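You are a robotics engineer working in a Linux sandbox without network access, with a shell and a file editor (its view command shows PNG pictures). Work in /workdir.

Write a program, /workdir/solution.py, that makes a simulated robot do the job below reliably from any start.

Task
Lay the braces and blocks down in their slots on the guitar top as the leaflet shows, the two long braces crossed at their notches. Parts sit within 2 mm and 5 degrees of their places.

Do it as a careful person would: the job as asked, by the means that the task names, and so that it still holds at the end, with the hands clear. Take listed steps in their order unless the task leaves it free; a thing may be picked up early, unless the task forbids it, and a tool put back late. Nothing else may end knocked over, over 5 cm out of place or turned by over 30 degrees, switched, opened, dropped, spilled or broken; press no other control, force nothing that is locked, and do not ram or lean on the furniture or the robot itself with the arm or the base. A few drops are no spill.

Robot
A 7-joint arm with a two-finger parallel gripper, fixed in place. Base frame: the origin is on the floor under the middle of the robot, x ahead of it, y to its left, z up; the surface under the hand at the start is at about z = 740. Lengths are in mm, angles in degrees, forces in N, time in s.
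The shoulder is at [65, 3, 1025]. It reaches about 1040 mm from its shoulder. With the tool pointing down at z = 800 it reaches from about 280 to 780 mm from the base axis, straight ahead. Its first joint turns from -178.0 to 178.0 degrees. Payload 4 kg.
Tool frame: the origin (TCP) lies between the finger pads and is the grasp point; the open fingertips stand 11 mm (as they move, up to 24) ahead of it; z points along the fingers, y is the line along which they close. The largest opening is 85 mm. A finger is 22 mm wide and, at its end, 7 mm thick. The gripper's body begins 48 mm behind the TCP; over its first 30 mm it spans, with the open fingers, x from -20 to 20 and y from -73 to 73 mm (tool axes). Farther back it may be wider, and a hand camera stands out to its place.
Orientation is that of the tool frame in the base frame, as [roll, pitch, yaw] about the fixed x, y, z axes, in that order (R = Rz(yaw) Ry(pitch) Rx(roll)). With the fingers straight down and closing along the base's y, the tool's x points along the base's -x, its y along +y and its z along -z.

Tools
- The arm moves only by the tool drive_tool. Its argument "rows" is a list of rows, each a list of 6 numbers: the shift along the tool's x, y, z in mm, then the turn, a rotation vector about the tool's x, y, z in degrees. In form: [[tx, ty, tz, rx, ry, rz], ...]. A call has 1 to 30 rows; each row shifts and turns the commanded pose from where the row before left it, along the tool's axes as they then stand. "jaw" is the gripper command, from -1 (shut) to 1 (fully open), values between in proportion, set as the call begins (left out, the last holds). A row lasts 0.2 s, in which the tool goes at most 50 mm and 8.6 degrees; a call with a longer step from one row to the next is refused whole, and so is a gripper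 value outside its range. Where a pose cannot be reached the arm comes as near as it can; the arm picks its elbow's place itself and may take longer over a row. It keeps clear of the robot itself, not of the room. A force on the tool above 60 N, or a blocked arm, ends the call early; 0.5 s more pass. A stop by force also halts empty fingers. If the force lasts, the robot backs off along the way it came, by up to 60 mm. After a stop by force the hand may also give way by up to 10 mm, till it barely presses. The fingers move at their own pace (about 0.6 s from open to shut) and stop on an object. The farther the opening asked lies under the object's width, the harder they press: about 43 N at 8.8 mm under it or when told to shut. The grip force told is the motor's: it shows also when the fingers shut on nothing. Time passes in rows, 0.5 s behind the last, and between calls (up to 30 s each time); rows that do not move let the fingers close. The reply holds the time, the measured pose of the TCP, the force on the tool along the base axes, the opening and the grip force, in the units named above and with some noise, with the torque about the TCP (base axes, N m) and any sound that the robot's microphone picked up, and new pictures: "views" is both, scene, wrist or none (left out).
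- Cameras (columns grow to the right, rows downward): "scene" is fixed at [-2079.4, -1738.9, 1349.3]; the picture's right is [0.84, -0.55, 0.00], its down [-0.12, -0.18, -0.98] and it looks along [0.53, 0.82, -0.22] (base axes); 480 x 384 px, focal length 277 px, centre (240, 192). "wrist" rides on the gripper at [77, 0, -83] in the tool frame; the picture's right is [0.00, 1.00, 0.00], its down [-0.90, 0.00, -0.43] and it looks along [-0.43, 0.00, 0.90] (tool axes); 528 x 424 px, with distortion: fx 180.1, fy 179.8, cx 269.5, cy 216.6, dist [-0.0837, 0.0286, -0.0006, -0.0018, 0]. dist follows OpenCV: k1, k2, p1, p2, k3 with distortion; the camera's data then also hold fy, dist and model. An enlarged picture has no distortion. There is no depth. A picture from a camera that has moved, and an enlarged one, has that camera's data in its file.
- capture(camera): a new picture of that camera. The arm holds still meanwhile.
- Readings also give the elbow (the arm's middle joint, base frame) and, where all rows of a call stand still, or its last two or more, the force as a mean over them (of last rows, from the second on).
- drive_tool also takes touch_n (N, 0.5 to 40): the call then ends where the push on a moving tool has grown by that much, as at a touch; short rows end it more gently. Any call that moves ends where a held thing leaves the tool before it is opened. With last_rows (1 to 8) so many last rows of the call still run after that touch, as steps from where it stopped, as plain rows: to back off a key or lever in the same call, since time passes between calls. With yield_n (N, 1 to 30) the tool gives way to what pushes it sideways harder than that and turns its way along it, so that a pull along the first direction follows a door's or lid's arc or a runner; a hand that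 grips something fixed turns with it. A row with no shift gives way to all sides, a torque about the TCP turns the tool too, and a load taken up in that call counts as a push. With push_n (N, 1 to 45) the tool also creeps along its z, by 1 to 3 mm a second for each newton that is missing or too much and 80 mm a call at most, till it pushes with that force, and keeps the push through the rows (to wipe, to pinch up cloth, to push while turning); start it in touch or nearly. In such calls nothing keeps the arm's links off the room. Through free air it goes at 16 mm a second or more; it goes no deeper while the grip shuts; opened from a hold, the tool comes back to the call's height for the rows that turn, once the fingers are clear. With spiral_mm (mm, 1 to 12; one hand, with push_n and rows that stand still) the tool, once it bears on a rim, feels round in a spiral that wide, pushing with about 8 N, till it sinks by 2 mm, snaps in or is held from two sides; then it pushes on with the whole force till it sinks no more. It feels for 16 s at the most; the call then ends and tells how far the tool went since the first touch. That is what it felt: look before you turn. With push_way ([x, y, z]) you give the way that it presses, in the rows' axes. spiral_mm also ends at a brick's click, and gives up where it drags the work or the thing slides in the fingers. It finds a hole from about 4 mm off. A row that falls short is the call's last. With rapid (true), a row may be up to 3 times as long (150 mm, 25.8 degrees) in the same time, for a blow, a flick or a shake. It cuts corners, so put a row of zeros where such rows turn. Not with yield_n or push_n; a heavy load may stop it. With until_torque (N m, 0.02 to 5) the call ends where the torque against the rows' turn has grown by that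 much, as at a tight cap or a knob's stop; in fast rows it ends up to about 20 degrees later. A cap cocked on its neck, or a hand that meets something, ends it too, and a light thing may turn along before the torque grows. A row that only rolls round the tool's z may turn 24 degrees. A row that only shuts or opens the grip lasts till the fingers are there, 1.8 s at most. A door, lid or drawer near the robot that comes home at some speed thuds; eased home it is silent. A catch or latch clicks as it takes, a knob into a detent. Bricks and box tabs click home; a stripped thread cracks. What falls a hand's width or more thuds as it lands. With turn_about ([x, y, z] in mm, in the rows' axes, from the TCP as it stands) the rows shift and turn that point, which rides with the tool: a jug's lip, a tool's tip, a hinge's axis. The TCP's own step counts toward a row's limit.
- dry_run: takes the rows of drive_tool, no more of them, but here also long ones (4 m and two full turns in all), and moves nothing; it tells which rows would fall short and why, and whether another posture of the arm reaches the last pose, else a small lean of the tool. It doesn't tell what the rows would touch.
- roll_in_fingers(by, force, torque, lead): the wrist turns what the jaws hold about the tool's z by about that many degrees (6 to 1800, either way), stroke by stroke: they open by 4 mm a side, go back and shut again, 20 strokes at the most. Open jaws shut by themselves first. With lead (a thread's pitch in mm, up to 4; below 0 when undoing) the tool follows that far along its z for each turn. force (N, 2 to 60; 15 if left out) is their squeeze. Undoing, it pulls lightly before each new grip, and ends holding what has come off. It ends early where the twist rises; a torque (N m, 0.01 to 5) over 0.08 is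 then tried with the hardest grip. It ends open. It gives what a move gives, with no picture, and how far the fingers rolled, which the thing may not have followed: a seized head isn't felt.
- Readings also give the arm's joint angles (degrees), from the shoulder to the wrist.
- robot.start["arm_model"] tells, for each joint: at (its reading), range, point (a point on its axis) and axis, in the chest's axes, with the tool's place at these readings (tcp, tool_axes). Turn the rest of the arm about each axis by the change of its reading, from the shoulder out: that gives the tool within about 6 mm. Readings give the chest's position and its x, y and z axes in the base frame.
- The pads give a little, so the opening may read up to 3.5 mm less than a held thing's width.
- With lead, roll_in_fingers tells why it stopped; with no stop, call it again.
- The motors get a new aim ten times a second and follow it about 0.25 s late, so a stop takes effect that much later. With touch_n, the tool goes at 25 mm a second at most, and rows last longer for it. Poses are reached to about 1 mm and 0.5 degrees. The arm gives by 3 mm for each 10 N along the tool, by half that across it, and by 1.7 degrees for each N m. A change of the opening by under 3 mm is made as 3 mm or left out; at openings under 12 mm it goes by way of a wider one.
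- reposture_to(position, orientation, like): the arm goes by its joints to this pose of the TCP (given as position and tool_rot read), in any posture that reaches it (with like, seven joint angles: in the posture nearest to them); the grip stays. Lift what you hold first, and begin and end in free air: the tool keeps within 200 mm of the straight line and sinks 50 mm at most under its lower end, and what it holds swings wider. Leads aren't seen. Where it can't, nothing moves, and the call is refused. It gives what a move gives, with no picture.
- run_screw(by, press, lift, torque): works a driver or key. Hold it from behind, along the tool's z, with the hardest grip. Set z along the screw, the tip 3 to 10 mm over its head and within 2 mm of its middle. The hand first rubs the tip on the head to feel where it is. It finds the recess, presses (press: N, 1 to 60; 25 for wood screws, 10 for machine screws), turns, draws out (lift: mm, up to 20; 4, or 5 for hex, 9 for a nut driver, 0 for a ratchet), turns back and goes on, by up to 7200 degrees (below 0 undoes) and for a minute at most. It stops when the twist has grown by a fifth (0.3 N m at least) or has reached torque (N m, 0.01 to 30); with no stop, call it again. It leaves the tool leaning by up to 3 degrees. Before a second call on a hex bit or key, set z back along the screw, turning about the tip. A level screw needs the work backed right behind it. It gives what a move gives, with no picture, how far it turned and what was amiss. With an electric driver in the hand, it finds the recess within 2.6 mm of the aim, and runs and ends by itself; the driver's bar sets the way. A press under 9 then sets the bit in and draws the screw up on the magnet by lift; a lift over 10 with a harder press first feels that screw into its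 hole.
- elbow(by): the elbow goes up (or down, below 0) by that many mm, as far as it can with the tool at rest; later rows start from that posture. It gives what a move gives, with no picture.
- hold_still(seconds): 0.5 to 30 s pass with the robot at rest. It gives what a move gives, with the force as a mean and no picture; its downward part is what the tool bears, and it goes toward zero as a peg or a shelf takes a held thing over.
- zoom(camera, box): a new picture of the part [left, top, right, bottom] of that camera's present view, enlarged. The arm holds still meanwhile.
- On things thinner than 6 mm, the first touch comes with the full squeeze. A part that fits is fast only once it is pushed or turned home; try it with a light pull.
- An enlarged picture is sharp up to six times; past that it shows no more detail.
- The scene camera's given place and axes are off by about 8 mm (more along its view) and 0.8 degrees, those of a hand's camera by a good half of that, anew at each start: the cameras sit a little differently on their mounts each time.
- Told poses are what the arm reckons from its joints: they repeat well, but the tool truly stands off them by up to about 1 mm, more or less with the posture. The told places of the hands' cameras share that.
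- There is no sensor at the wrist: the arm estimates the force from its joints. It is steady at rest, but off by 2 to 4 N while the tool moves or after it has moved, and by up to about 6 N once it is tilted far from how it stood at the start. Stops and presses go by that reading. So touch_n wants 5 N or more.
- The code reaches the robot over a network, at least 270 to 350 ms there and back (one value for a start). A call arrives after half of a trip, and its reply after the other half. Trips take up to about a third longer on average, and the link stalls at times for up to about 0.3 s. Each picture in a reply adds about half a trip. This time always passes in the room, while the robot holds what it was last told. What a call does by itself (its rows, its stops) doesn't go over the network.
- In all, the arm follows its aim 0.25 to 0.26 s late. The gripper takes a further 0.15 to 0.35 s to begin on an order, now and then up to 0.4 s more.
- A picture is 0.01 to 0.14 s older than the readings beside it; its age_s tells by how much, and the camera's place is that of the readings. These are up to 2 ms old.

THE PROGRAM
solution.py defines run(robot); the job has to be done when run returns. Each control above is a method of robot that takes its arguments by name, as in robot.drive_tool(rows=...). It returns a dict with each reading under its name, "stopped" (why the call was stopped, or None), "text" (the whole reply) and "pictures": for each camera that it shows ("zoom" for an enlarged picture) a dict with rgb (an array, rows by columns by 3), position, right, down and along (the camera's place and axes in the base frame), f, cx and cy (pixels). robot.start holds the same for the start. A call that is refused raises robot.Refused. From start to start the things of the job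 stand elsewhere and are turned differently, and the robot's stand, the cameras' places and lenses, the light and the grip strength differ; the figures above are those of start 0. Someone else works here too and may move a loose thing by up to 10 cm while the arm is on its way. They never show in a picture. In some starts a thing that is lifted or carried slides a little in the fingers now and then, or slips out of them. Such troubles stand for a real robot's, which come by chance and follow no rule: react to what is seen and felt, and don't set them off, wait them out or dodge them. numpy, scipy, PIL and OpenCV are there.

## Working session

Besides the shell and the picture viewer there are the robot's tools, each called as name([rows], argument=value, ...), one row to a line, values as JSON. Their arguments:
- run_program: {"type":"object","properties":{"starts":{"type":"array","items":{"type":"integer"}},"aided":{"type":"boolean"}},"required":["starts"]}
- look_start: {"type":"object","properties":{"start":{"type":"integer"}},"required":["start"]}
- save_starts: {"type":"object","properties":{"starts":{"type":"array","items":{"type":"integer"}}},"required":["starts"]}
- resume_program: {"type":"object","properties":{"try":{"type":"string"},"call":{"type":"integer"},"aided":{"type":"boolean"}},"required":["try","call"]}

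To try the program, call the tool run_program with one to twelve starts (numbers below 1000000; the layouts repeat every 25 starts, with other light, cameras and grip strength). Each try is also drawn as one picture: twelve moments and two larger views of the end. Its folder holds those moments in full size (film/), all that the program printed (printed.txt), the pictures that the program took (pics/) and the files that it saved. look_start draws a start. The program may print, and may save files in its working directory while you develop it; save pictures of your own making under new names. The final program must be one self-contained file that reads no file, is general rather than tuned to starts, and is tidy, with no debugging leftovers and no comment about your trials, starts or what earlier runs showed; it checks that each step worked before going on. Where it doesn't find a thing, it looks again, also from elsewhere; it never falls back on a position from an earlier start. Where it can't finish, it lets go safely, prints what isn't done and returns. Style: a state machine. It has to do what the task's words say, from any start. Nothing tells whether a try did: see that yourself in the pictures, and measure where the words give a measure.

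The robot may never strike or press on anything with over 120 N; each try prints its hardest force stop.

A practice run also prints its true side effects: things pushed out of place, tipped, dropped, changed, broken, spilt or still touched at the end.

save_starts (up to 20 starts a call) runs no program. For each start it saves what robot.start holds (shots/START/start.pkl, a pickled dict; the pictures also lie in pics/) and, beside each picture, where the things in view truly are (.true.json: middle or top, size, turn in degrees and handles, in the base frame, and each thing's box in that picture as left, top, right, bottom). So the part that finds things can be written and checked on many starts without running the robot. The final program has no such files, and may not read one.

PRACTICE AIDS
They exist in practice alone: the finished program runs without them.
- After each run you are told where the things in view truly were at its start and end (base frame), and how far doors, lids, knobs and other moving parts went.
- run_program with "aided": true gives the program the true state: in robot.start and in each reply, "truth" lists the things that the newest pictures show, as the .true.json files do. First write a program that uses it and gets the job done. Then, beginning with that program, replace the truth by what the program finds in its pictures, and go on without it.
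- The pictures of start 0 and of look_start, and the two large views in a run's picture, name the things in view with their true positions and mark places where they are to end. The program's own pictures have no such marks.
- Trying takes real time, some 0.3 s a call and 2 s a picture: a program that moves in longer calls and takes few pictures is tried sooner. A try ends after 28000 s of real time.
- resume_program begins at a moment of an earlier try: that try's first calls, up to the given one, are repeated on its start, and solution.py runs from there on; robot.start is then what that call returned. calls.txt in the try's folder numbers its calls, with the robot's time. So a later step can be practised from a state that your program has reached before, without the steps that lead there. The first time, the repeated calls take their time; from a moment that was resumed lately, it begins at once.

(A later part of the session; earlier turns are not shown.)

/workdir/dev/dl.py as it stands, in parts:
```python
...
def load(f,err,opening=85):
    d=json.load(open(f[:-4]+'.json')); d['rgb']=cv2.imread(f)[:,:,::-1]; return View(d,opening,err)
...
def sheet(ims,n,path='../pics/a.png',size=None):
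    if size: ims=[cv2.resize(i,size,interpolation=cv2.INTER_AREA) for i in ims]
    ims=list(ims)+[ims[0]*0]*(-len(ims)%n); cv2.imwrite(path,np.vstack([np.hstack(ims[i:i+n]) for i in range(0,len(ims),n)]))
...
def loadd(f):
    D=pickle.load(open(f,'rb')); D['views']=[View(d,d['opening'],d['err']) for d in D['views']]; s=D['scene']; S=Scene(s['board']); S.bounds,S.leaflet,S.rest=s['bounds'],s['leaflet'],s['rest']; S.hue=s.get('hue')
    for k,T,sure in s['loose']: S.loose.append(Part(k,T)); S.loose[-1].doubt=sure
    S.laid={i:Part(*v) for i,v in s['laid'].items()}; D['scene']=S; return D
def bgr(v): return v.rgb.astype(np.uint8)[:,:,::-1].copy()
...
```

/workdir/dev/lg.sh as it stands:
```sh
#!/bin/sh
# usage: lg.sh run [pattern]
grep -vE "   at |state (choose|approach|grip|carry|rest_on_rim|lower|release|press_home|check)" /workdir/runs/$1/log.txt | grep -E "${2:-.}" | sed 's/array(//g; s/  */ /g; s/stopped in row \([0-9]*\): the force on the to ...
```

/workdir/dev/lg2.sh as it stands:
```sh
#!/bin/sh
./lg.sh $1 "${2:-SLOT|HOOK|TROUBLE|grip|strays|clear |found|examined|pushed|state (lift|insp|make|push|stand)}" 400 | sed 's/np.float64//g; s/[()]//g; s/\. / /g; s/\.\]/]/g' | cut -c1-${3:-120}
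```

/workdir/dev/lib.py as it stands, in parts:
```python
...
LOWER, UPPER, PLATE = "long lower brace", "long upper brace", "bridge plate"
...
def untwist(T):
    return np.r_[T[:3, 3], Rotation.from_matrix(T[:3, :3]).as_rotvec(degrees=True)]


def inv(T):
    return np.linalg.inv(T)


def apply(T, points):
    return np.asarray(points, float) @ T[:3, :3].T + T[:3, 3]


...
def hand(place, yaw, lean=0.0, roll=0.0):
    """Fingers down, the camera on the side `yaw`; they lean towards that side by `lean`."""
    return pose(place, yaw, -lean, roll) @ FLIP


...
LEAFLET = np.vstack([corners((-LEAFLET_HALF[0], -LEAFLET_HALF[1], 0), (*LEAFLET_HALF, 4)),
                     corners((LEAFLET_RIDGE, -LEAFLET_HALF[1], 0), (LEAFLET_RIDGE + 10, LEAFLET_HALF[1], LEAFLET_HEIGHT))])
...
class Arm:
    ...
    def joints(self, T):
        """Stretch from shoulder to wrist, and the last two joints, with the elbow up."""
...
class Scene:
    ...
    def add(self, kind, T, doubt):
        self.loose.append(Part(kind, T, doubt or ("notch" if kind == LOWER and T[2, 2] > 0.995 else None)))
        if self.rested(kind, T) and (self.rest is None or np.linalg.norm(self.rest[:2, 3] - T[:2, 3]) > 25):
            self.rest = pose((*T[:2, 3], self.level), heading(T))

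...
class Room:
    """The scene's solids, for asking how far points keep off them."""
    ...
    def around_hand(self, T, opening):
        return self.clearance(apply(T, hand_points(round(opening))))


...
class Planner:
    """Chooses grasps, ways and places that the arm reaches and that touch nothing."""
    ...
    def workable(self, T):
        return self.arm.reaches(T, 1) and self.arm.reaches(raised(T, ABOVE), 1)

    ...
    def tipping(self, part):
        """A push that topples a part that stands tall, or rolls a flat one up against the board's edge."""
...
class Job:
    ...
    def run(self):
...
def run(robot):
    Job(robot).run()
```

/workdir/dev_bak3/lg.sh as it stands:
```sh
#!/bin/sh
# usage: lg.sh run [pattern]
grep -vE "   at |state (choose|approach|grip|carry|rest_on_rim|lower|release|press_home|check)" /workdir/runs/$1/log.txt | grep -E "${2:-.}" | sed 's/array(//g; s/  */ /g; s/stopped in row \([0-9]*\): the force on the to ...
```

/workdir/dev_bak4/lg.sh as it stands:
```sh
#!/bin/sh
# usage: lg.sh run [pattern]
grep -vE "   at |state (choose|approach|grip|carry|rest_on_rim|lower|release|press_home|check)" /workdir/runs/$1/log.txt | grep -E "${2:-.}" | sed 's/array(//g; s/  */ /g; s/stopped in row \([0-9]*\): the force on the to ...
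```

run_program(starts=[17,18,19,20,21,22,23,24], aided=true)

```text
start 17: the program ran to its end; ended at 688 s after 388 calls; force stops 0; side effects: none; picture: runs/030_start17/film.png
truly, at the start (base frame, mm): long lower brace middle [435.0, 311.0, 748.0], turned 1.0 degrees; long upper brace middle [434.0, -237.0, 748.0], turned 0.0 degrees; thick brace middle [496.0, 355.0, 749.0], turned 0.0 degrees; tone bar middle [465.0, -285.0, 747.0], turned 178.0 degrees; tone bar middle [748.0, -314.0, 747.0], turned 32.0 degrees; short brace middle [383.0, -332.0, 745.0], turned -10.0 degrees; short brace middle [427.0, 412.0, 745.0], turned -15.0 degrees; short brace middle [594.0, -281.0, 745.0], turned -22.0 degrees; short brace middle [509.0, 398.0, 745.0], turned 25.0 degrees; short brace middle [677.0, -216.0, 745.0], turned -6.0 degrees; short brace middle [605.0, 402.0, 745.0], turned 35.0 degrees; flat strip middle [528.0, 489.0, 744.0], turned 148.0 degrees; neck block middle [550.0, -380.0, 760.0], turned -164.0 degrees; tail block middle [458.0, -388.0, 760.0], turned -103.0 degrees; bridge plate middle [325.0, 385.0, 752.0], turned -11.0 degrees; square cleat middle [332.0, -312.0, 743.0], turned -68.0 degrees
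truly, at the end (base frame, mm): long lower brace middle [435.0, 311.0, 748.0], turned 1.0 degrees; long upper brace middle [434.0, -237.0, 748.0], turned 0.0 degrees; thick brace middle [453.0, 170.0, 764.0], turned 0.0 degrees; tone bar middle [506.0, -175.0, 762.0], turned -81.0 degrees; tone bar middle [470.0, -77.0, 762.0], turned -24.0 degrees; short brace middle [349.0, -27.0, 760.0], turned -42.0 degrees; short brace middle [556.0, -27.0, 760.0], turned 42.0 degrees; short brace middle [505.0, 134.0, 760.0], turned 90.0 degrees; short brace middle [524.0, 11.0, 760.0], turned 42.0 degrees; short brace middle [382.0, 11.0, 760.0], turned -42.0 degrees; short brace middle [400.0, 135.0, 761.0], turned 90.0 degrees; flat strip middle [453.0, 194.0, 759.0], turned -180.0 degrees; neck block middle [550.0, -380.0, 760.0], turned -164.0 degrees; tail block middle [458.0, -388.0, 760.0], turned -103.0 degrees; bridge plate middle [452.0, -30.0, 757.0], turned 0.0 degrees; square cleat middle [391.0, -131.0, 758.0], turned -45.0 degrees
Not finished: there is no room to set the tone bar down. Not laid: tone bar, long lower brace, long upper brace, tail block, neck block

start 18: the program ran to its end; ended at 1220 s after 645 calls; force stops 0; side effects: none; picture: runs/030_start18/film.png
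truly, at the start (base frame, mm): long lower brace middle [435.0, 247.0, 748.0], turned 1.0 degrees; long upper brace middle [422.0, -293.0, 748.0], turned 12.0 degrees; thick brace middle [506.0, 284.0, 749.0], turned 0.0 degrees; tone bar middle [558.0, -418.0, 747.0], turned 12.0 degrees; tone bar middle [726.0, -249.0, 747.0], turned 143.0 degrees; short brace middle [364.0, -393.0, 745.0], turned 19.0 degrees; short brace middle [435.0, 366.0, 745.0], turned 20.0 degrees; short brace middle [438.0, -375.0, 745.0], turned -2.0 degrees; short brace middle [542.0, 363.0, 745.0], turned 10.0 degrees; short brace middle [649.0, -366.0, 745.0], turned -31.0 degrees; short brace middle [682.0, 300.0, 745.0], turned -15.0 degrees; flat strip middle [617.0, 428.0, 744.0], turned -67.0 degrees; neck block middle [593.0, -530.0, 760.0], turned 45.0 degrees; tail block middle [409.0, -509.0, 760.0], turned 4.0 degrees; bridge plate middle [328.0, 325.0, 752.0], turned -6.0 degrees; square cleat middle [442.0, -416.0, 743.0], turned -72.0 degrees
truly, at the end (base frame, mm): long lower brace middle [463.0, -26.0, 763.0], turned -48.0 degrees; long upper brace middle [442.0, -26.0, 763.0], turned -132.0 degrees; thick brace middle [454.0, 120.0, 764.0], turned 0.0 degrees; tone bar middle [448.0, -161.0, 762.0], turned -24.0 degrees; tone bar middle [472.0, -127.0, 762.0], turned 156.0 degrees; short brace middle [350.0, -76.0, 760.0], turned -43.0 degrees; short brace middle [505.0, 86.0, 760.0], turned 90.0 degrees; short brace middle [524.0, -39.0, 760.0], turned 42.0 degrees; short brace middle [381.0, -39.0, 760.0], turned -42.0 degrees; short brace middle [401.0, 85.0, 760.0], turned 90.0 degrees; short brace middle [556.0, -77.0, 760.0], turned -138.0 degrees; flat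 strip middle [453.0, 143.0, 759.0], turned 180.0 degrees; neck block middle [453.0, 172.0, 775.0], turned 180.0 degrees; tail block middle [453.0, -207.0, 775.0], turned 0.0 degrees; bridge plate middle [453.0, -80.0, 757.0], turned 0.0 degrees; square cleat middle [391.0, -182.0, 758.0], turned -45.0 degrees
All braces and blocks lie in their slots.

start 19: the program ran to its end; ended at 1143 s after 604 calls; force stops 0; side effects: none; picture: runs/030_start19/film.png
truly, at the start (base frame, mm): long lower brace middle [202.0, 626.0, 748.0], turned 41.0 degrees; long upper brace middle [610.0, 239.0, 748.0], turned 54.0 degrees; thick brace middle [187.0, 673.0, 749.0], turned 45.0 degrees; tone bar middle [576.0, 27.0, 747.0], turned 69.0 degrees; tone bar middle [611.0, 454.0, 747.0], turned -50.0 degrees; short brace middle [557.0, 79.0, 745.0], turned 42.0 degrees; short brace middle [488.0, 187.0, 745.0], turned 40.0 degrees; short brace middle [671.0, 206.0, 745.0], turned 46.0 degrees; neck block middle [733.0, 192.0, 760.0], turned 139.0 degrees; tail block middle [644.0, 130.0, 760.0], turned 41.0 degrees; square cleat middle [714.0, 94.0, 743.0], turned 48.0 degrees
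truly, at the end (base frame, mm): long lower brace middle [202.0, 626.0, 748.0], turned 41.0 degrees; long upper brace middle [610.0, 239.0, 748.0], turned 54.0 degrees; thick brace middle [271.0, 511.0, 764.0], turned 45.0 degrees; tone bar middle [458.0, 349.0, 762.0], turned 21.0 degrees; tone bar middle [621.0, 306.0, 744.0], turned 45.0 degrees; short brace middle [258.0, 450.0, 760.0], turned 135.0 degrees; short brace middle [332.0, 523.0, 760.0], turned 135.0 degrees; short brace middle [483.0, 445.0, 760.0], turned 87.0 degrees; short brace middle [332.0, 349.0, 760.0], turned 3.0 degrees; short brace middle [337.0, 299.0, 760.0], turned 3.0 degrees; short brace middle [434.0, 449.0, 760.0], turned 87.0 degrees; flat strip middle [253.0, 528.0, 759.0], turned 45.0 degrees; neck block middle [733.0, 192.0, 760.0], turned 139.0 degrees; tail block middle [644.0, 130.0, 760.0], turned 41.0 degrees; bridge plate middle [412.0, 370.0, 757.0], turned 45.0 degrees; square cleat middle [440.0, 254.0, 758.0], turned 0.0 degrees
Not finished: the tone bar would not go into slot 12. Not laid: tone bar, long lower brace, long upper brace, tail block, neck block

start 20: the program ran to its end; ended at 292 s after 152 calls; force stops 0; side effects: none; picture: runs/030_start20/film.png
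truly, at the start (base frame, mm): long lower brace middle [580.0, 390.0, 748.0], turned -4.0 degrees; long upper brace middle [523.0, -115.0, 748.0], turned -2.0 degrees; thick brace middle [641.0, 431.0, 749.0], turned -1.0 degrees; tone bar middle [829.0, -156.0, 747.0], turned -54.0 degrees; tone bar middle [515.0, -328.0, 747.0], turned -169.0 degrees; short brace middle [443.0, -177.0, 745.0], turned 18.0 degrees; short brace middle [465.0, 520.0, 745.0], turned -32.0 degrees; short brace middle [584.0, -178.0, 745.0], turned 23.0 degrees; short brace middle [604.0, 512.0, 745.0], turned 22.0 degrees; short brace middle [657.0, -230.0, 745.0], turned 21.0 degrees; short brace middle [682.0, 475.0, 745.0], turned -26.0 degrees; flat strip middle [661.0, 577.0, 744.0], turned 22.0 degrees; neck block middle [627.0, -380.0, 760.0], turned 29.0 degrees; tail block middle [590.0, -258.0, 760.0], turned -40.0 degrees; bridge plate middle [405.0, 454.0, 752.0], turned 0.0 degrees; square cleat middle [499.0, -251.0, 743.0], turned -120.0 degrees
truly, at the end (base frame, mm): long lower brace middle [580.0, 390.0, 748.0], turned -4.0 degrees; long upper brace middle [523.0, -115.0, 748.0], turned -2.0 degrees; thick brace middle [641.0, 431.0, 749.0], turned -1.0 degrees; tone bar middle [829.0, -156.0, 747.0], turned -54.0 degrees; tone bar middle [515.0, -328.0, 747.0], turned -169.0 degrees; short brace middle [443.0, -177.0, 745.0], turned 18.0 degrees; short brace middle [465.0, 520.0, 745.0], turned -32.0 degrees; short brace middle [584.0, -178.0, 745.0], turned 23.0 degrees; short brace middle [604.0, 512.0, 745.0], turned 22.0 degrees; short brace middle [657.0, -230.0, 745.0], turned 21.0 degrees; short brace middle [682.0, 475.0, 745.0], turned -26.0 degrees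; flat strip middle [553.0, 294.0, 759.0], turned 0.0 degrees; neck block middle [627.0, -380.0, 760.0], turned 29.0 degrees; tail block middle [590.0, -258.0, 760.0], turned -40.0 degrees; bridge plate middle [553.0, 69.0, 757.0], turned 0.0 degrees; square cleat middle [491.0, -31.0, 758.0], turned -135.0 degrees
Not finished: the bridge plate cannot be reached. Not laid: bridge plate, short brace, short brace, short brace, short brace, short brace, short brace, thick brace, tone bar, tone bar, long lower brace, long upper brace, tail block, neck block

start 21: the program ran to its end; ended at 1305 s after 697 calls; force stops 0; side effects: none; picture: runs/030_start21/film.png
truly, at the start (base frame, mm): long lower brace middle [530.0, 337.0, 748.0], turned -2.0 degrees; long upper brace middle [496.0, -168.0, 748.0], turned -1.0 degrees; thick brace middle [548.0, 373.0, 749.0], turned 3.0 degrees; tone bar middle [370.0, -273.0, 747.0], turned -112.0 degrees; tone bar middle [674.0, -386.0, 747.0], turned 136.0 degrees; short brace middle [454.0, -215.0, 745.0], turned 22.0 degrees; short brace middle [342.0, 368.0, 745.0], turned -27.0 degrees; short brace middle [442.0, -263.0, 745.0], turned -34.0 degrees; short brace middle [567.0, 456.0, 745.0], turned 4.0 degrees; short brace middle [644.0, -209.0, 745.0], turned 3.0 degrees; flat strip middle [621.0, 575.0, 744.0], turned 13.0 degrees; neck block middle [710.0, -285.0, 760.0], turned 18.0 degrees; tail block middle [602.0, -307.0, 760.0], turned -172.0 degrees; bridge plate middle [367.0, 423.0, 752.0], turned 26.0 degrees; square cleat middle [475.0, -306.0, 743.0], turned -51.0 degrees; plate rest middle [367.0, 423.0, 745.0], turned 26.0 degrees
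truly, at the end (base frame, mm): long lower brace middle [513.0, 74.0, 763.0], turned -48.0 degrees; long upper brace middle [492.0, 74.0, 763.0], turned -132.0 degrees; thick brace middle [503.0, 220.0, 764.0], turned 0.0 degrees; tone bar middle [499.0, -61.0, 762.0], turned -24.0 degrees; tone bar middle [520.0, -27.0, 762.0], turned 156.0 degrees; short brace middle [606.0, 22.0, 760.0], turned -138.0 degrees; short brace middle [574.0, 61.0, 760.0], turned 42.0 degrees; short brace middle [451.0, 185.0, 760.0], turned 90.0 degrees; short brace middle [432.0, 61.0, 760.0], turned -42.0 degrees; short brace middle [555.0, 185.0, 760.0], turned 90.0 degrees; short brace middle [400.0, 23.0, 760.0], turned -42.0 degrees; flat strip middle [503.0, 244.0, 759.0], turned 0.0 degrees; neck block middle [502.0, 272.0, 775.0], turned 0.0 degrees; tail block middle [503.0, -107.0, 775.0], turned -180.0 degrees; bridge plate middle [503.0, 20.0, 757.0], turned 0.0 degrees; square cleat middle [440.0, -81.0, 758.0], turned -45.0 degrees
All braces and blocks lie in their slots.

start 22: the program ran to its end; ended at 1294 s after 680 calls; force stops 0; side effects: none; picture: runs/030_start22/film.png
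truly, at the start (base frame, mm): long lower brace middle [556.0, 287.0, 748.0], turned 0.0 degrees; long upper brace middle [477.0, -245.0, 748.0], turned -7.0 degrees; thick brace middle [577.0, 347.0, 749.0], turned -3.0 degrees; tone bar middle [372.0, -195.0, 747.0], turned -2.0 degrees; tone bar middle [400.0, -481.0, 747.0], turned 9.0 degrees; short brace middle [422.0, -301.0, 745.0], turned 10.0 degrees; short brace middle [466.0, -341.0, 745.0], turned -8.0 degrees; short brace middle [684.0, -341.0, 745.0], turned -14.0 degrees; short brace middle [635.0, 415.0, 745.0], turned 35.0 degrees; neck block middle [751.0, -399.0, 760.0], turned -147.0 degrees; tail block middle [512.0, -446.0, 760.0], turned -67.0 degrees; square cleat middle [636.0, -366.0, 743.0], turned -2.0 degrees; bracing leaflet middle [826.0, -62.0, 873.0], turned -78.0 degrees
truly, at the end (base frame, mm): long lower brace middle [513.0, 24.0, 763.0], turned -48.0 degrees; long upper brace middle [493.0, 24.0, 763.0], turned -132.0 degrees; thick brace middle [503.0, 170.0, 764.0], turned 0.0 degrees; tone bar middle [499.0, -111.0, 762.0], turned -24.0 degrees; tone bar middle [521.0, -77.0, 762.0], turned -24.0 degrees; short brace middle [399.0, -27.0, 760.0], turned -42.0 degrees; short brace middle [606.0, -26.0, 760.0], turned 42.0 degrees; short brace middle [574.0, 12.0, 760.0], turned 42.0 degrees; short brace middle [432.0, 10.0, 760.0], turned -42.0 degrees; short brace middle [555.0, 135.0, 760.0], turned 90.0 degrees; short brace middle [451.0, 135.0, 760.0], turned 90.0 degrees; flat strip middle [503.0, 194.0, 759.0], turned 0.0 degrees; neck block middle [503.0, 222.0, 775.0], turned -180.0 degrees; tail block middle [503.0, -157.0, 775.0], turned 1.0 degrees; bridge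 plate middle [503.0, -30.0, 757.0], turned 0.0 degrees; square cleat middle [441.0, -131.0, 758.0], turned -45.0 degrees
All braces and blocks lie in their slots.

start 23: the program ran to its end; ended at 1606 s after 848 calls; force stops 0; side effects: none; picture: runs/030_start23/film.png
truly, at the start (base frame, mm): long lower brace middle [263.0, 592.0, 748.0], turned 45.0 degrees; long upper brace middle [627.0, 203.0, 748.0], turned 46.0 degrees; tone bar middle [480.0, 75.0, 747.0], turned 156.0 degrees; tone bar middle [820.0, 189.0, 747.0], turned -124.0 degrees; short brace middle [653.0, 89.0, 745.0], turned 25.0 degrees; short brace middle [669.0, 296.0, 745.0], turned 44.0 degrees; neck block middle [751.0, 24.0, 760.0], turned 59.0 degrees; tail block middle [659.0, 32.0, 760.0], turned -126.0 degrees; square cleat middle [584.0, 35.0, 743.0], turned 46.0 degrees
truly, at the end (base frame, mm): long lower brace middle [263.0, 592.0, 748.0], turned 45.0 degrees; long upper brace middle [627.0, 203.0, 748.0], turned 46.0 degrees; thick brace middle [306.0, 476.0, 764.0], turned 45.0 degrees; tone bar middle [512.0, 127.0, 744.0], turned -135.0 degrees; tone bar middle [494.0, 314.0, 762.0], turned -159.0 degrees; short brace middle [518.0, 410.0, 760.0], turned 87.0 degrees; short brace middle [293.0, 415.0, 760.0], turned 135.0 degrees; short brace middle [469.0, 415.0, 760.0], turned 87.0 degrees; short brace middle [368.0, 313.0, 760.0], turned 3.0 degrees; short brace middle [368.0, 487.0, 760.0], turned 135.0 degrees; short brace middle [373.0, 264.0, 760.0], turned 3.0 degrees; flat strip middle [290.0, 493.0, 759.0], turned -135.0 degrees; neck block middle [751.0, 24.0, 760.0], turned 59.0 degrees; tail block middle [659.0,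 32.0, 760.0], turned -126.0 degrees; bridge plate middle [448.0, 335.0, 757.0], turned 45.0 degrees; square cleat middle [475.0, 220.0, 758.0], turned 0.0 degrees
Not finished: the tone bar would not go into slot 12. Not laid: tone bar, long lower brace, long upper brace, tail block, neck block

start 24: the program ran to its end; ended at 1171 s after 589 calls; force stops 1, the hardest at 60 N; side effects: none; picture: runs/030_start24/film.png
truly, at the start (base frame, mm): long lower brace middle [177.0, 602.0, 748.0], turned 43.0 degrees; long upper brace middle [539.0, 169.0, 748.0], turned 51.0 degrees; thick brace middle [184.0, 681.0, 749.0], turned 44.0 degrees; tone bar middle [596.0, 12.0, 747.0], turned 90.0 degrees; tone bar middle [702.0, 412.0, 747.0], turned -30.0 degrees; short brace middle [570.0, 79.0, 745.0], turned 43.0 degrees; short brace middle [610.0, 176.0, 745.0], turned 49.0 degrees; short brace middle [730.0, 307.0, 745.0], turned 24.0 degrees; neck block middle [718.0, 119.0, 760.0], turned 166.0 degrees; tail block middle [623.0, 133.0, 760.0], turned 29.0 degrees; square cleat middle [728.0, 45.0, 743.0], turned -18.0 degrees
truly, at the end (base frame, mm): long lower brace middle [177.0, 602.0, 748.0], turned 43.0 degrees; long upper brace middle [539.0, 169.0, 748.0], turned 51.0 degrees; thick brace middle [236.0, 476.0, 764.0], turned 45.0 degrees; tone bar middle [423.0, 314.0, 762.0], turned 21.0 degrees; tone bar middle [431.0, 142.0, 744.0], turned 42.0 degrees; short brace middle [398.0, 414.0, 760.0], turned 87.0 degrees; short brace middle [296.0, 488.0, 760.0], turned 135.0 degrees; short brace middle [447.0, 410.0, 760.0], turned 87.0 degrees; short brace middle [223.0, 414.0, 760.0], turned 135.0 degrees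; short brace middle [297.0, 313.0, 760.0], turned 3.0 degrees; short brace middle [301.0, 263.0, 760.0], turned 3.0 degrees; flat strip middle [218.0, 493.0, 759.0], turned 45.0 degrees; neck block middle [718.0, 119.0, 760.0], turned 166.0 degrees; tail block middle [623.0, 133.0, 760.0], turned 29.0 degrees; bridge plate middle [376.0, 334.0, 757.0], turned 45.0 degrees; square cleat middle [404.0, 220.0, 758.0], turned 0.0 degrees
Not finished: the tone bar would not go into slot 12. Not laid: tone bar, long lower brace, long upper brace, tail block, neck block
```

```bash
cd /workdir/dev && f() { ./lg.sh $1 . 400 | grep -v " reg " | sed 's/np.float64//g; s/[()]//g; s/\. / /g; s/\.\]/]/g' | cut -c1-130; }; echo 20; f 030_start20 | tail -22; echo 17; f 030_start17 | tail -22
```

```text
20
 208.4 grip 22.0 42.8 [0.6, 0.0, 0.8] 
 208.4 inhand [-0.3 -0.15 -0.04] 0.66 22.0 #14 truth [-0.1 0.6 -0.9] -0 tilt 0
 212.6 inhand [-0.02 -0.01 -0.04] 0.69 22.0 #15 truth [-0.3 0.8 -0.5] 0 tilt 0
 217.0 touch [ 0.35 -1.31 -3.08 0 0.1 -0.14] [0.5, -0.5, 1.7] 
 225.7 touch [ 0.08 0.25 -2.4 0.2 -0.1 0 ] [-0.8, -0.1, 0.2] 
 227.5 touch [-0.02 0.25 -2.4 0.2 -0.1 0 ] [-1.6, -0.1, 0.7] 
 234.5 touch [ 0.38 -0.65 -2.4 -0.2 0 -0 ] [0.4, 0.1, 0.6] 
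 243.0 touch [ 0.58 0.85 -2.2 -0.2 0 -0 ] [1.2, 0.4, 0.0] 
 244.8 state examine 
 256.1 round [554 72 759] #16
 256.1 strays 7714 ['bridg', 11736, 0.91, 'bridg', 11163, 0.89, 'bridg', 11163, 0.89, 'bridg', 11163, 0.89] 
 256.1 state clear_template 
 256.1 clear bridge plate [ -1 -61 19 0 8 180] [34 22 0 0] 
 260.3 look [ 0 -0 0] 1.0 #17
 267.4 down [ 0.1 -0.56 0.26 -0 -0.3 -0.21] None 
 269.6 grip 0.0 34.3 [0.9, 0.2, 0.4] 
 273.2 state examine 
 283.7 round [553 71 760] #18
 283.7 strays 7387 ['bridg', 10875, 0.91, 'bridg', 10551, 0.91, 'bridg', 10835, 0.91, 'bridg', 10917, 0.91] 
 283.7 state clear_template 
 283.7 clear bridge plate [ -0 -61 18 14 -0 -0] None 
 283.7 state make_room 
17
 566.5 SLOT 11 tone bar cost 5.9 [20, 8, -12, 0] lay [ 0 -12 0] 
 573.8 look [-0.14 0.47 -0.06] 1.0 #50
 580.8 down [ 0.61 -0.02 -0.34 -0.14 -0.1 0.29] None 
 582.7 grip 8.2 34.4 [-0.1, -0.7, 0.0] 
 582.7 inhand [ 0.1 0.17 -0.14] 0.89 8.2 #51 truth [-0.8 -0.1 -1.1] 0 tilt 1
 592.4 HOOK 11 travel 
 592.4 TROUBLE hook 
 592.4 state recover 
 592.4 opening 0.0 [ 491 -173 868] 
 598.0 state survey 
 622.4 found 4 [] #52
 622.4 state search 
 644.8 seen #53
 644.8 traces [False, [ 506., -176., 762], False, [ 597., -173., 751], False, [597., 242., 749], False, [ 448., -111., 754]] 
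 661.4 round [ 506 -176 762] #54
 661.4 strays 3722 ['tone ', 11612, 1.0, 'tone ', 11589, 1.0, 'tone ', 8600, 0.99, 'tone ', 6871, 0.74] 
 661.4 state clear_template 
 661.4 clear tone bar [ 59 -206 22 73 -60 -65] [ 25 13 -10 0] 
 667.3 look [ 0 0 -0] 1.0 #55
 674.3 down [-0.03 -0.09 0.22 0.29 0.3 -0.04] None 
 676.3 grip 12.9 35.0 [0.0, -0.1, 1.7] 
 676.3 state set_down 
```

```bash
cd /workdir/dev && f() { ./lg.sh $1 . 400 | grep -v " reg " | sed 's/np.float64//g; s/[()]//g; s/\. / /g; s/\.\]/]/g' | cut -c1-110; }; echo 19; f 030_start19 | sed -n '/HOOK/,$p' | head -75
```

```text
19
 585.0 HOOK 11 low 
 585.0 TROUBLE hook 
 585.0 state recover 
 585.0 opening 0.0 [468 313 844] 
 590.2 state survey 
 615.8 found 4 [] #51
 615.8 state search 
 638.6 seen #52
 638.6 traces [False, [471., 304., 764], False, [617., 370., 750], False, [323., 665., 751], False, [467., 309
 656.4 round [471 304 764] #53
 656.4 strays 1424 ['tone ', 6024, 0.99, 'tone ', 6019, 0.99, 'tone ', 3373, 0.79, 'tone ', 3407, 0.82] 
 656.4 state clear_template 
 656.4 clear tone bar [ -2 -141 24 -26 -116 110] [25 13 0 0] 
 660.4 look [ 0 0 -0] 1.0 #54
 667.7 down [ 0.3 -0.1 -0.11 -0.2 -0.3 -0.01] None 
 669.6 grip 12.8 25.9 [-1.4, -1.1, -0.3] 
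 669.6 state set_down 
 676.8 touch [ 0.81 0.36 -0.72 0.3 -0 -0 ] [0.2, 0.9, 0.1] 
 682.0 state examine 
 687.2 examined ['tone bar', [-0., 1., -0], [-0., -0., -0]] #55
 687.2 state review 
 710.4 seen #56
 710.4 check [ 0.05 -0.21 0.3 ] 0.99 wrong 0 582 slot 0 
 710.4 check [ 0.09 -0.25 0.14] 0.99 wrong 124 761 slot 1 
 710.4 check [-0.07 -0.22 0.14] 1.0 wrong 598 3360 slot 2 
 710.4 check [ 0.09 0.78 -0.37] 0.97 wrong 5 151 slot 3 
 710.4 check [-0.44 -0.25 0.05] 0.84 wrong 0 62 slot 4 
 710.4 check [-0.66 -0.58 -0.33] 1.0 wrong 38 153 slot 5 
 710.4 check [-0.24 -0.74 0.16] 1.0 wrong 21 182 slot 6 
 710.4 check [-0.43 -0.37 0.07] 1.0 wrong 6 68 slot 7 
 710.4 check [0.2 0.01 0.35] 1.0 wrong 81 215 slot 8 
 710.4 check [ 0.03 -0.61 -0.08] 0.96 wrong 11 1162 slot 9 
 710.4 check [ 0.26 -0.47 0.26] 1.0 wrong 0 322 slot 10 
 710.4 state select 
 710.4 state stand_up 
 716.9 look [-0.12 0 0 ] 1.0 #57
 724.2 down [-0.06 -0.45 0.52 -0.2 0 -0.24] None 
 725.9 grip 12.8 25.7 [-0.8, 0.8, -0.3] 
 725.9 state set_down 
 732.5 touch [ 0.35 0.56 0.2 0.1 0.1 -0.1 ] [-0.2, 0.5, 0.0] 
 737.2 state examine 
 742.2 examined ['tone bar', [-0., 1., -0], [ 0., 0., -0]] #58
 742.2 state select 
 742.2 state stand_up 
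 746.6 look [-0.27 0 0 ] 1.0 #59
 753.9 down [ 0.4 -0.23 -0.05 0.2 -0.1 0.01] None 
 755.8 grip 12.8 25.7 [-0.7, 1.2, 0.6] 
 755.8 state set_down 
 762.4 touch [ 0.92 -0.2 0.25 -0.2 0.2 0.1 ] [-0.2, 1.0, -0.2] 
 767.2 state examine 
 772.5 examined ['tone bar', [-0., 1., -0], [ 0., -0., -0]] #60
 772.5 state select 
 772.5 state stand_up 
 776.6 look [-0.43 0 0 ] 1.0 #61
 784.0 down [ 0.14 -0.1 -0.04 -0.1 0 -0.38] None 
 785.9 grip 13.2 26.0 [-1.2, 0.9, -0.8] 
 785.9 state set_down 
 792.6 touch [ 1.12 0.61 0.2 0 0.1 -0.1 ] [0.4, 1.8, 0.6] 
 797.5 state examine 
 802.7 examined ['tone bar', [-0., 1., -0], [-0., -1., -0]] #62
 802.7 state select 
 802.7 state stand_up 
 806.9 look [-0.27 0 0 ] 1.0 #63
 814.3 down [ 0.23 0.49 -0.31 0.2 -0.1 -0.05] None 
 816.2 grip 12.8 25.9 [-0.6, 1.3, -0.4] 
 816.2 state set_down 
 823.1 touch [ 1 0 0.29 -0.3 0 -0.1 ] [-1.2, 0.9, -0.6] 
 827.9 state examine 
 832.8 examined ['tone bar', [-0., 1., -0], [-0., -0., -0]] #64
 832.8 state select 
 832.8 state stand_up 
 836.8 look [-0.39 0 0 ] 1.0 #65
 844.2 down [-1.25 0.61 0.05 -0 0.3 0.2 ] None 
 846.0 grip 12.8 25.3 [-1.1, 0.8, -0.2] 
 846.0 state set_down 
```

```bash
cd /workdir/dev && f() { ./lg.sh $1 . 400 | sed 's/np.float64//g; s/[()]//g; s/\. / /g; s/\.\]/]/g' | cut -c1-130; }; f 030_start20 | grep -E "level|touch|reg|SLOT|down" | head -24; grep -h level ../runs/030_start*/log.txt; cat > t48.py <<'E'
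from dl import *
import sys
class A(Arm):
    def __init__(s,st):
        R=pickle.load(open(f'../shots/{st%25}/start.pkl','rb'))
        s.shoulder=np.array(R['chest position'],float); s.shoulder[:2]+=R['arm_model']['point'][0][:2]; s.tool=hand((400,0,1000),0); s.opening=85; s.command=s.tool
def setup(run,n):
    D=loadd(f'../runs/{run}/d{int(n):03d}.pkl'); S=D['scene']; a=A(int(run.split('start')[1])); return D,S,a,Planner(a,S)
if __name__=='__main__':
    D,S,a,P=setup(*sys.argv[1:3])
    print('shoulder in board',apply(inv(S.board),a.shoulder).round())
    for p in S.loose:
        print(p.kind,untwist(inv(S.board)@p.pose).round())
        if p.kind=='tone bar':
            def bs(part,options):
                room=Room(S,part)
                for w,st in options: print('  ',[round(room.around_hand(T,0),1) for T in st[:2]],[np.round(a.joints(T)) for T in st[:2]],[P.workable(T) for T in st[:2]])
            P.best_stroke=bs; P.tipping(p)
E
python t48.py 030_start19 58
```

```text
 40.1 level 739.3268703235776 [-1.8 3.9 3.02 0.21 0.45 0.42] 
 62.5 SLOT 0 flat strip cost 5.0 [28, 16, 20, 0] move [-0 20 0] 
 88.2 down [-0.02 -0.6 0.07 -0.15 -0 0.15] None 
 90.0 state set_down 
 98.7 touch [ 0.51 -0.07 0.71 0.12 0.4 -0.04] [2.1, 2.0, 1.1] 
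 103.3 SLOT 0 flat strip cost 0.1 [28, 16, 0, 0] lay [ 0 -0 0] 
 112.3 down [-0.96 -0.16 0.1 0 -0 -0.11] None 
 118.7 reg [ 0.26 0.4 0 -0 -0 0.06] 235 0.97 
 123.9 touch [ 0.54 -1.12 0.17 0.1 0.2 -0.36] [-0.2, -0.5, 1.2] 
 127.5 touch [-0.06 -0.12 -0.3 0.1 0.2 0.14] [0.8, 0.0, -0.3] 
 136.5 touch [ 0.46 -0.62 0.07 0 0.1 0 ] [1.0, -0.1, -0.4] 
 138.3 reg [-0.18 0.28 -0 0 -0 -0.08] 227 0.97 
 138.3 SLOT 1 square cleat cost 0.1 [29, 17, 0, 0] lay [180 -0 -0] 
 150.1 down [-0.56 -0.57 -1.03 0.2 -0.1 0.15] None 
 161.0 SLOT 1 square cleat cost 0.1 [29, 17, 0, 0] lay [180 0 -0] 
 170.9 down [-0.55 0.32 0.58 -0.2 0.1 -0.21] None 
 176.8 reg [ 0.87 -0.16 -0 -0 0 -0.04] 22 0.92 
 181.8 touch [ 0.94 -0.67 0.32 -0.2 0.2 -0.1 ] [-0.5, -0.8, 1.1] 
 185.3 touch [-0.54 0.06 -0.3 0.2 -0.1 -0.1 ] [0.9, 0.4, 1.5] 
 193.5 touch [ 0.36 0.55 -0.08 -0.4 -0.2 -0 ] [-0.6, 0.1, 0.4] 
 195.3 reg [-0.16 0.22 -0 -0 0 0.01] 45 1.0 
 195.3 SLOT 2 bridge plate cost 2.9 [34, 22, 0, 0] lay [180 -0 -0] 
 206.6 down [ 0.16 0.17 0.6 -0.2 0.2 0.03] None 
 212.6 reg [ 0.32 0.31 -0 -0 -0 -0.18] 108 0.98 
  40.2 level 739.4059858654798 [ 0.79 -3.03 -6.39 -0.18  0.06 -0.02] 
  42.9 level 739.5480924588011 [ 4.06  0.97  7.36 -0.   -0.27 -0.16] 
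  42.3 level 739.3453056937489 [ 3.18  2.94  1.77 -0.22  0.05 -0.04] 
  40.1 level 739.3268703235776 [-1.8   3.9   3.02  0.21  0.45  0.42] 
  41.8 level 739.3684661941903 [-4.51 -3.52  4.41 -0.11 -0.39  0.09] 
  41.5 level 739.6553774166412 [ 2.41 -4.88 -1.18  0.26 -0.02  0.  ] 
  43.3 level 738.9067715219053 [-0.14  0.4   3.38 -0.08 -0.21  0.47] 
  41.5 level 739.4737278289024 [-2.15 -1.59 -3.8  -0.3  -0.24  0.62] 
shoulder in board [-511.  -74.  285.]
long lower brace [ 32. 268.   0.  -0.   0. 176.]
long lower brace [  47. -295.    0.   -0.    0.    9.]
neck block [ 101. -415.   -0.    0.    0.   94.]
tail block [  -5. -395.   -0.    0.   -0.  174.]
tone bar [ 103. -248.    4.   90.   -0.   -0.]
   [np.float64(-4.3), np.float64(9.0)] [array([648.,  61., -72.]), array([638.,  60., -75.])] [np.True_, np.True_]
   [np.float64(-4.3), np.float64(9.0)] [array([648.,  61., 108.]), array([638.,  60., 105.])] [np.True_, np.True_]
```

```bash
cd /workdir/dev && for s in 17 18 19 20 21 22 23 24; do echo -n "$s: "; ./lg.sh 030_start$s . 400 | sed -n '/SLOT 2 /,/SLOT 3 /p' | grep -E "touch" | head -4 | awk '{gsub(/[][]/," "); printf "%s ",$5} END {print ""}'; done; grep -nE "^[0-9]+ (21[2-9]|22[0-9])\." ../runs/030_start20/calls.txt; ls ../runs/030_start20/film; python - <<'E'
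from dl import *
D=loadd('../runs/030_start20/d016.pkl'); print([t for t in D['truth'] if 'plate' in t['name']])
sheet([bgr(v) for v in D['views']],4,size=(396,318))
E
```

```text
17: -2.65 0.34 
18: -2.23 -0.11 
19: -3.12 -0.32 
20: -3.08 -2.4 -2.4 -2.4 
21: -2.17 0.08 
22: -3.41 0.09 
23: -3.1 0.09 
24: -1.78 0.2 
111:111 212.6 s drive_tool
112:112 212.9 s zoom
113:113 215.1 s drive_tool
114:114 217.0 s drive_tool
115:115 218.8 s drive_tool
116:116 220.0 s drive_tool
117:117 221.1 s drive_tool
118:118 223.1 s drive_tool
119:119 225.7 s drive_tool
120:120 227.5 s drive_tool
00_0s.png
01_24s.png
02_46s.png
03_63s.png
04_94s.png
05_111s.png
06_125s.png
07_152s.png
08_179s.png
09_213s.png
10_256s.png
11_292s.png
[{'name': 'bridge plate', 'centre': [552.0, 71.0, 759.0], 'size': [74.0, 22.0, 4.0], 'yaw': 0.0, 'tilt': 10, 'foot_top_z': [755.0, 763.0]}]
```

View /workdir/pics/a.png

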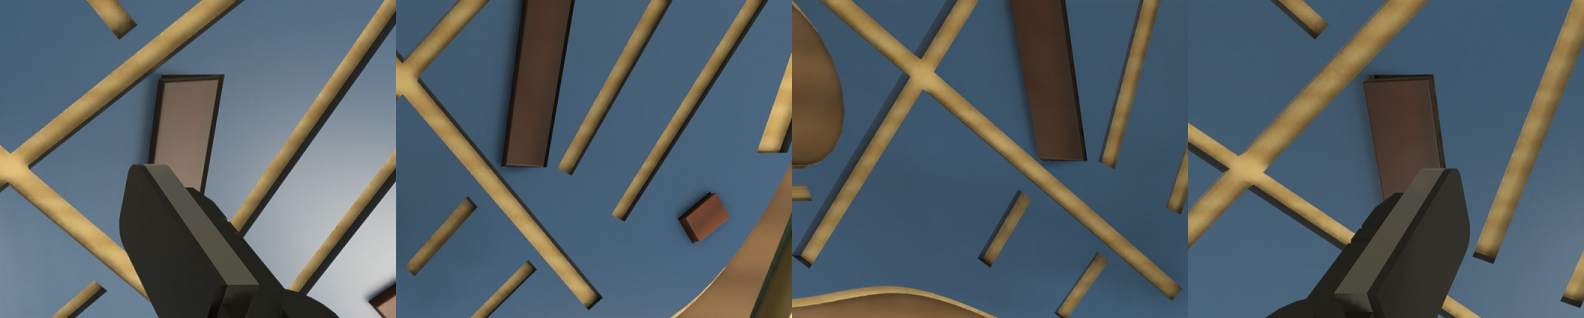

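```bash
cd /workdir/dev && cat > t49.py <<'E'
from t48 import *
seen=set()
for f in sorted(glob.glob('../runs/0[2-3]*_start*/d001.pkl'))[::-1]:
    run=f.split('/')[2]; st=int(run.split('start')[1])
    if st in seen: continue
    try: D,S,a,P=setup(run,1)
    except Exception as e: continue
    if S.bounds is None: continue
    seen.add(st)
    lf=None if S.leaflet is None else apply(inv(S.board)@S.leaflet,LEAFLET)[:,0].min().round()
    longs=[int(apply(inv(S.board),p.middle)[1]) for p in S.loose if p.kind==LOWER]
    print(st,S.bounds.round().tolist(),'leaf',lf,'sh',apply(inv(S.board),a.shoulder)[:2].round(),longs)
E
python t49.py
```

```text
24 [[-207.0, -595.0], [492.0, 602.0]] leaf 216.0 sh [-461.  -74.] [268, -293]
23 [[-206.0, -596.0], [492.0, 602.0]] leaf 217.0 sh [-512.  -25.] [251, -283]
22 [[-206.0, -596.0], [492.0, 602.0]] leaf 187.0 sh [-442.  -32.] [255, -277]
21 [[-207.0, -595.0], [490.0, 602.0]] leaf 238.0 sh [-443.  -82.] [255, -250]
20 [[-207.0, -596.0], [494.0, 602.0]] leaf 212.0 sh [-493. -132.] [258, -247]
19 [[-208.0, -596.0], [492.0, 604.0]] leaf 236.0 sh [-511.  -74.] [267, -295]
18 [[-206.0, -596.0], [494.0, 602.0]] leaf 228.0 sh [-394.   17.] [-275, 265]
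17 [[-207.0, -596.0], [492.0, 602.0]] leaf 223.0 sh [-392.  -32.] [-268, 279]
16 [[-208.0, -595.0], [492.0, 602.0]] leaf 222.0 sh [-461.  -24.] [276, -277]
15 [[-206.0, -595.0], [492.0, 600.0]] leaf 213.0 sh [-461.  -73.] [258, -251]
13 [[-206.0, -595.0], [490.0, 602.0]] leaf 220.0 sh [-511.  -25.] [258, -257]
9 [[-206.0, -595.0], [490.0, 600.0]] leaf 184.0 sh [-511. -125.] [-274, 267]
8 [[-204.0, -598.0], [495.0, 604.0]] leaf 247.0 sh [-512. -123.] [266, -259]
7 [[-208.0, -596.0], [492.0, 602.0]] leaf 232.0 sh [-461.  -24.] [266, -302]
6 [[-206.0, -595.0], [490.0, 600.0]] leaf 194.0 sh [-460. -123.] [265, -249]
5 [[-206.0, -595.0], [492.0, 604.0]] leaf 189.0 sh [-461.   25.] [252, -306]
4 [[-206.0, -595.0], [490.0, 602.0]] leaf 223.0 sh [-491. -132.] [247, -264]
2 [[-206.0, -595.0], [490.0, 600.0]] leaf 213.0 sh [-393.   67.] [-258, 267]
12 [[-207.0, -595.0], [492.0, 602.0]] leaf 227.0 sh [-461. -124.] [-306, 268]
11 [[-202.0, -595.0], [490.0, 600.0]] leaf 235.0 sh [-461. -124.] [270, -279]
10 [[-206.0, -596.0], [494.0, 604.0]] leaf 202.0 sh [-393. -132.] [-256, 276]
1 [[-206.0, -595.0], [489.0, 602.0]] leaf 189.0 sh [-393.   17.] [-256, 267]
0 [[-207.0, -596.0], [494.0, 604.0]] leaf 213.0 sh [-462.  -40.] [255, -252]
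3 [[-206.0, -595.0], [494.0, 602.0]] leaf 207.0 sh [-461.  -26.] [256, -281]
14 [[-206.0, -595.0], [492.0, 602.0]] leaf 209.0 sh [-393.  -82.] [277, -276]
```

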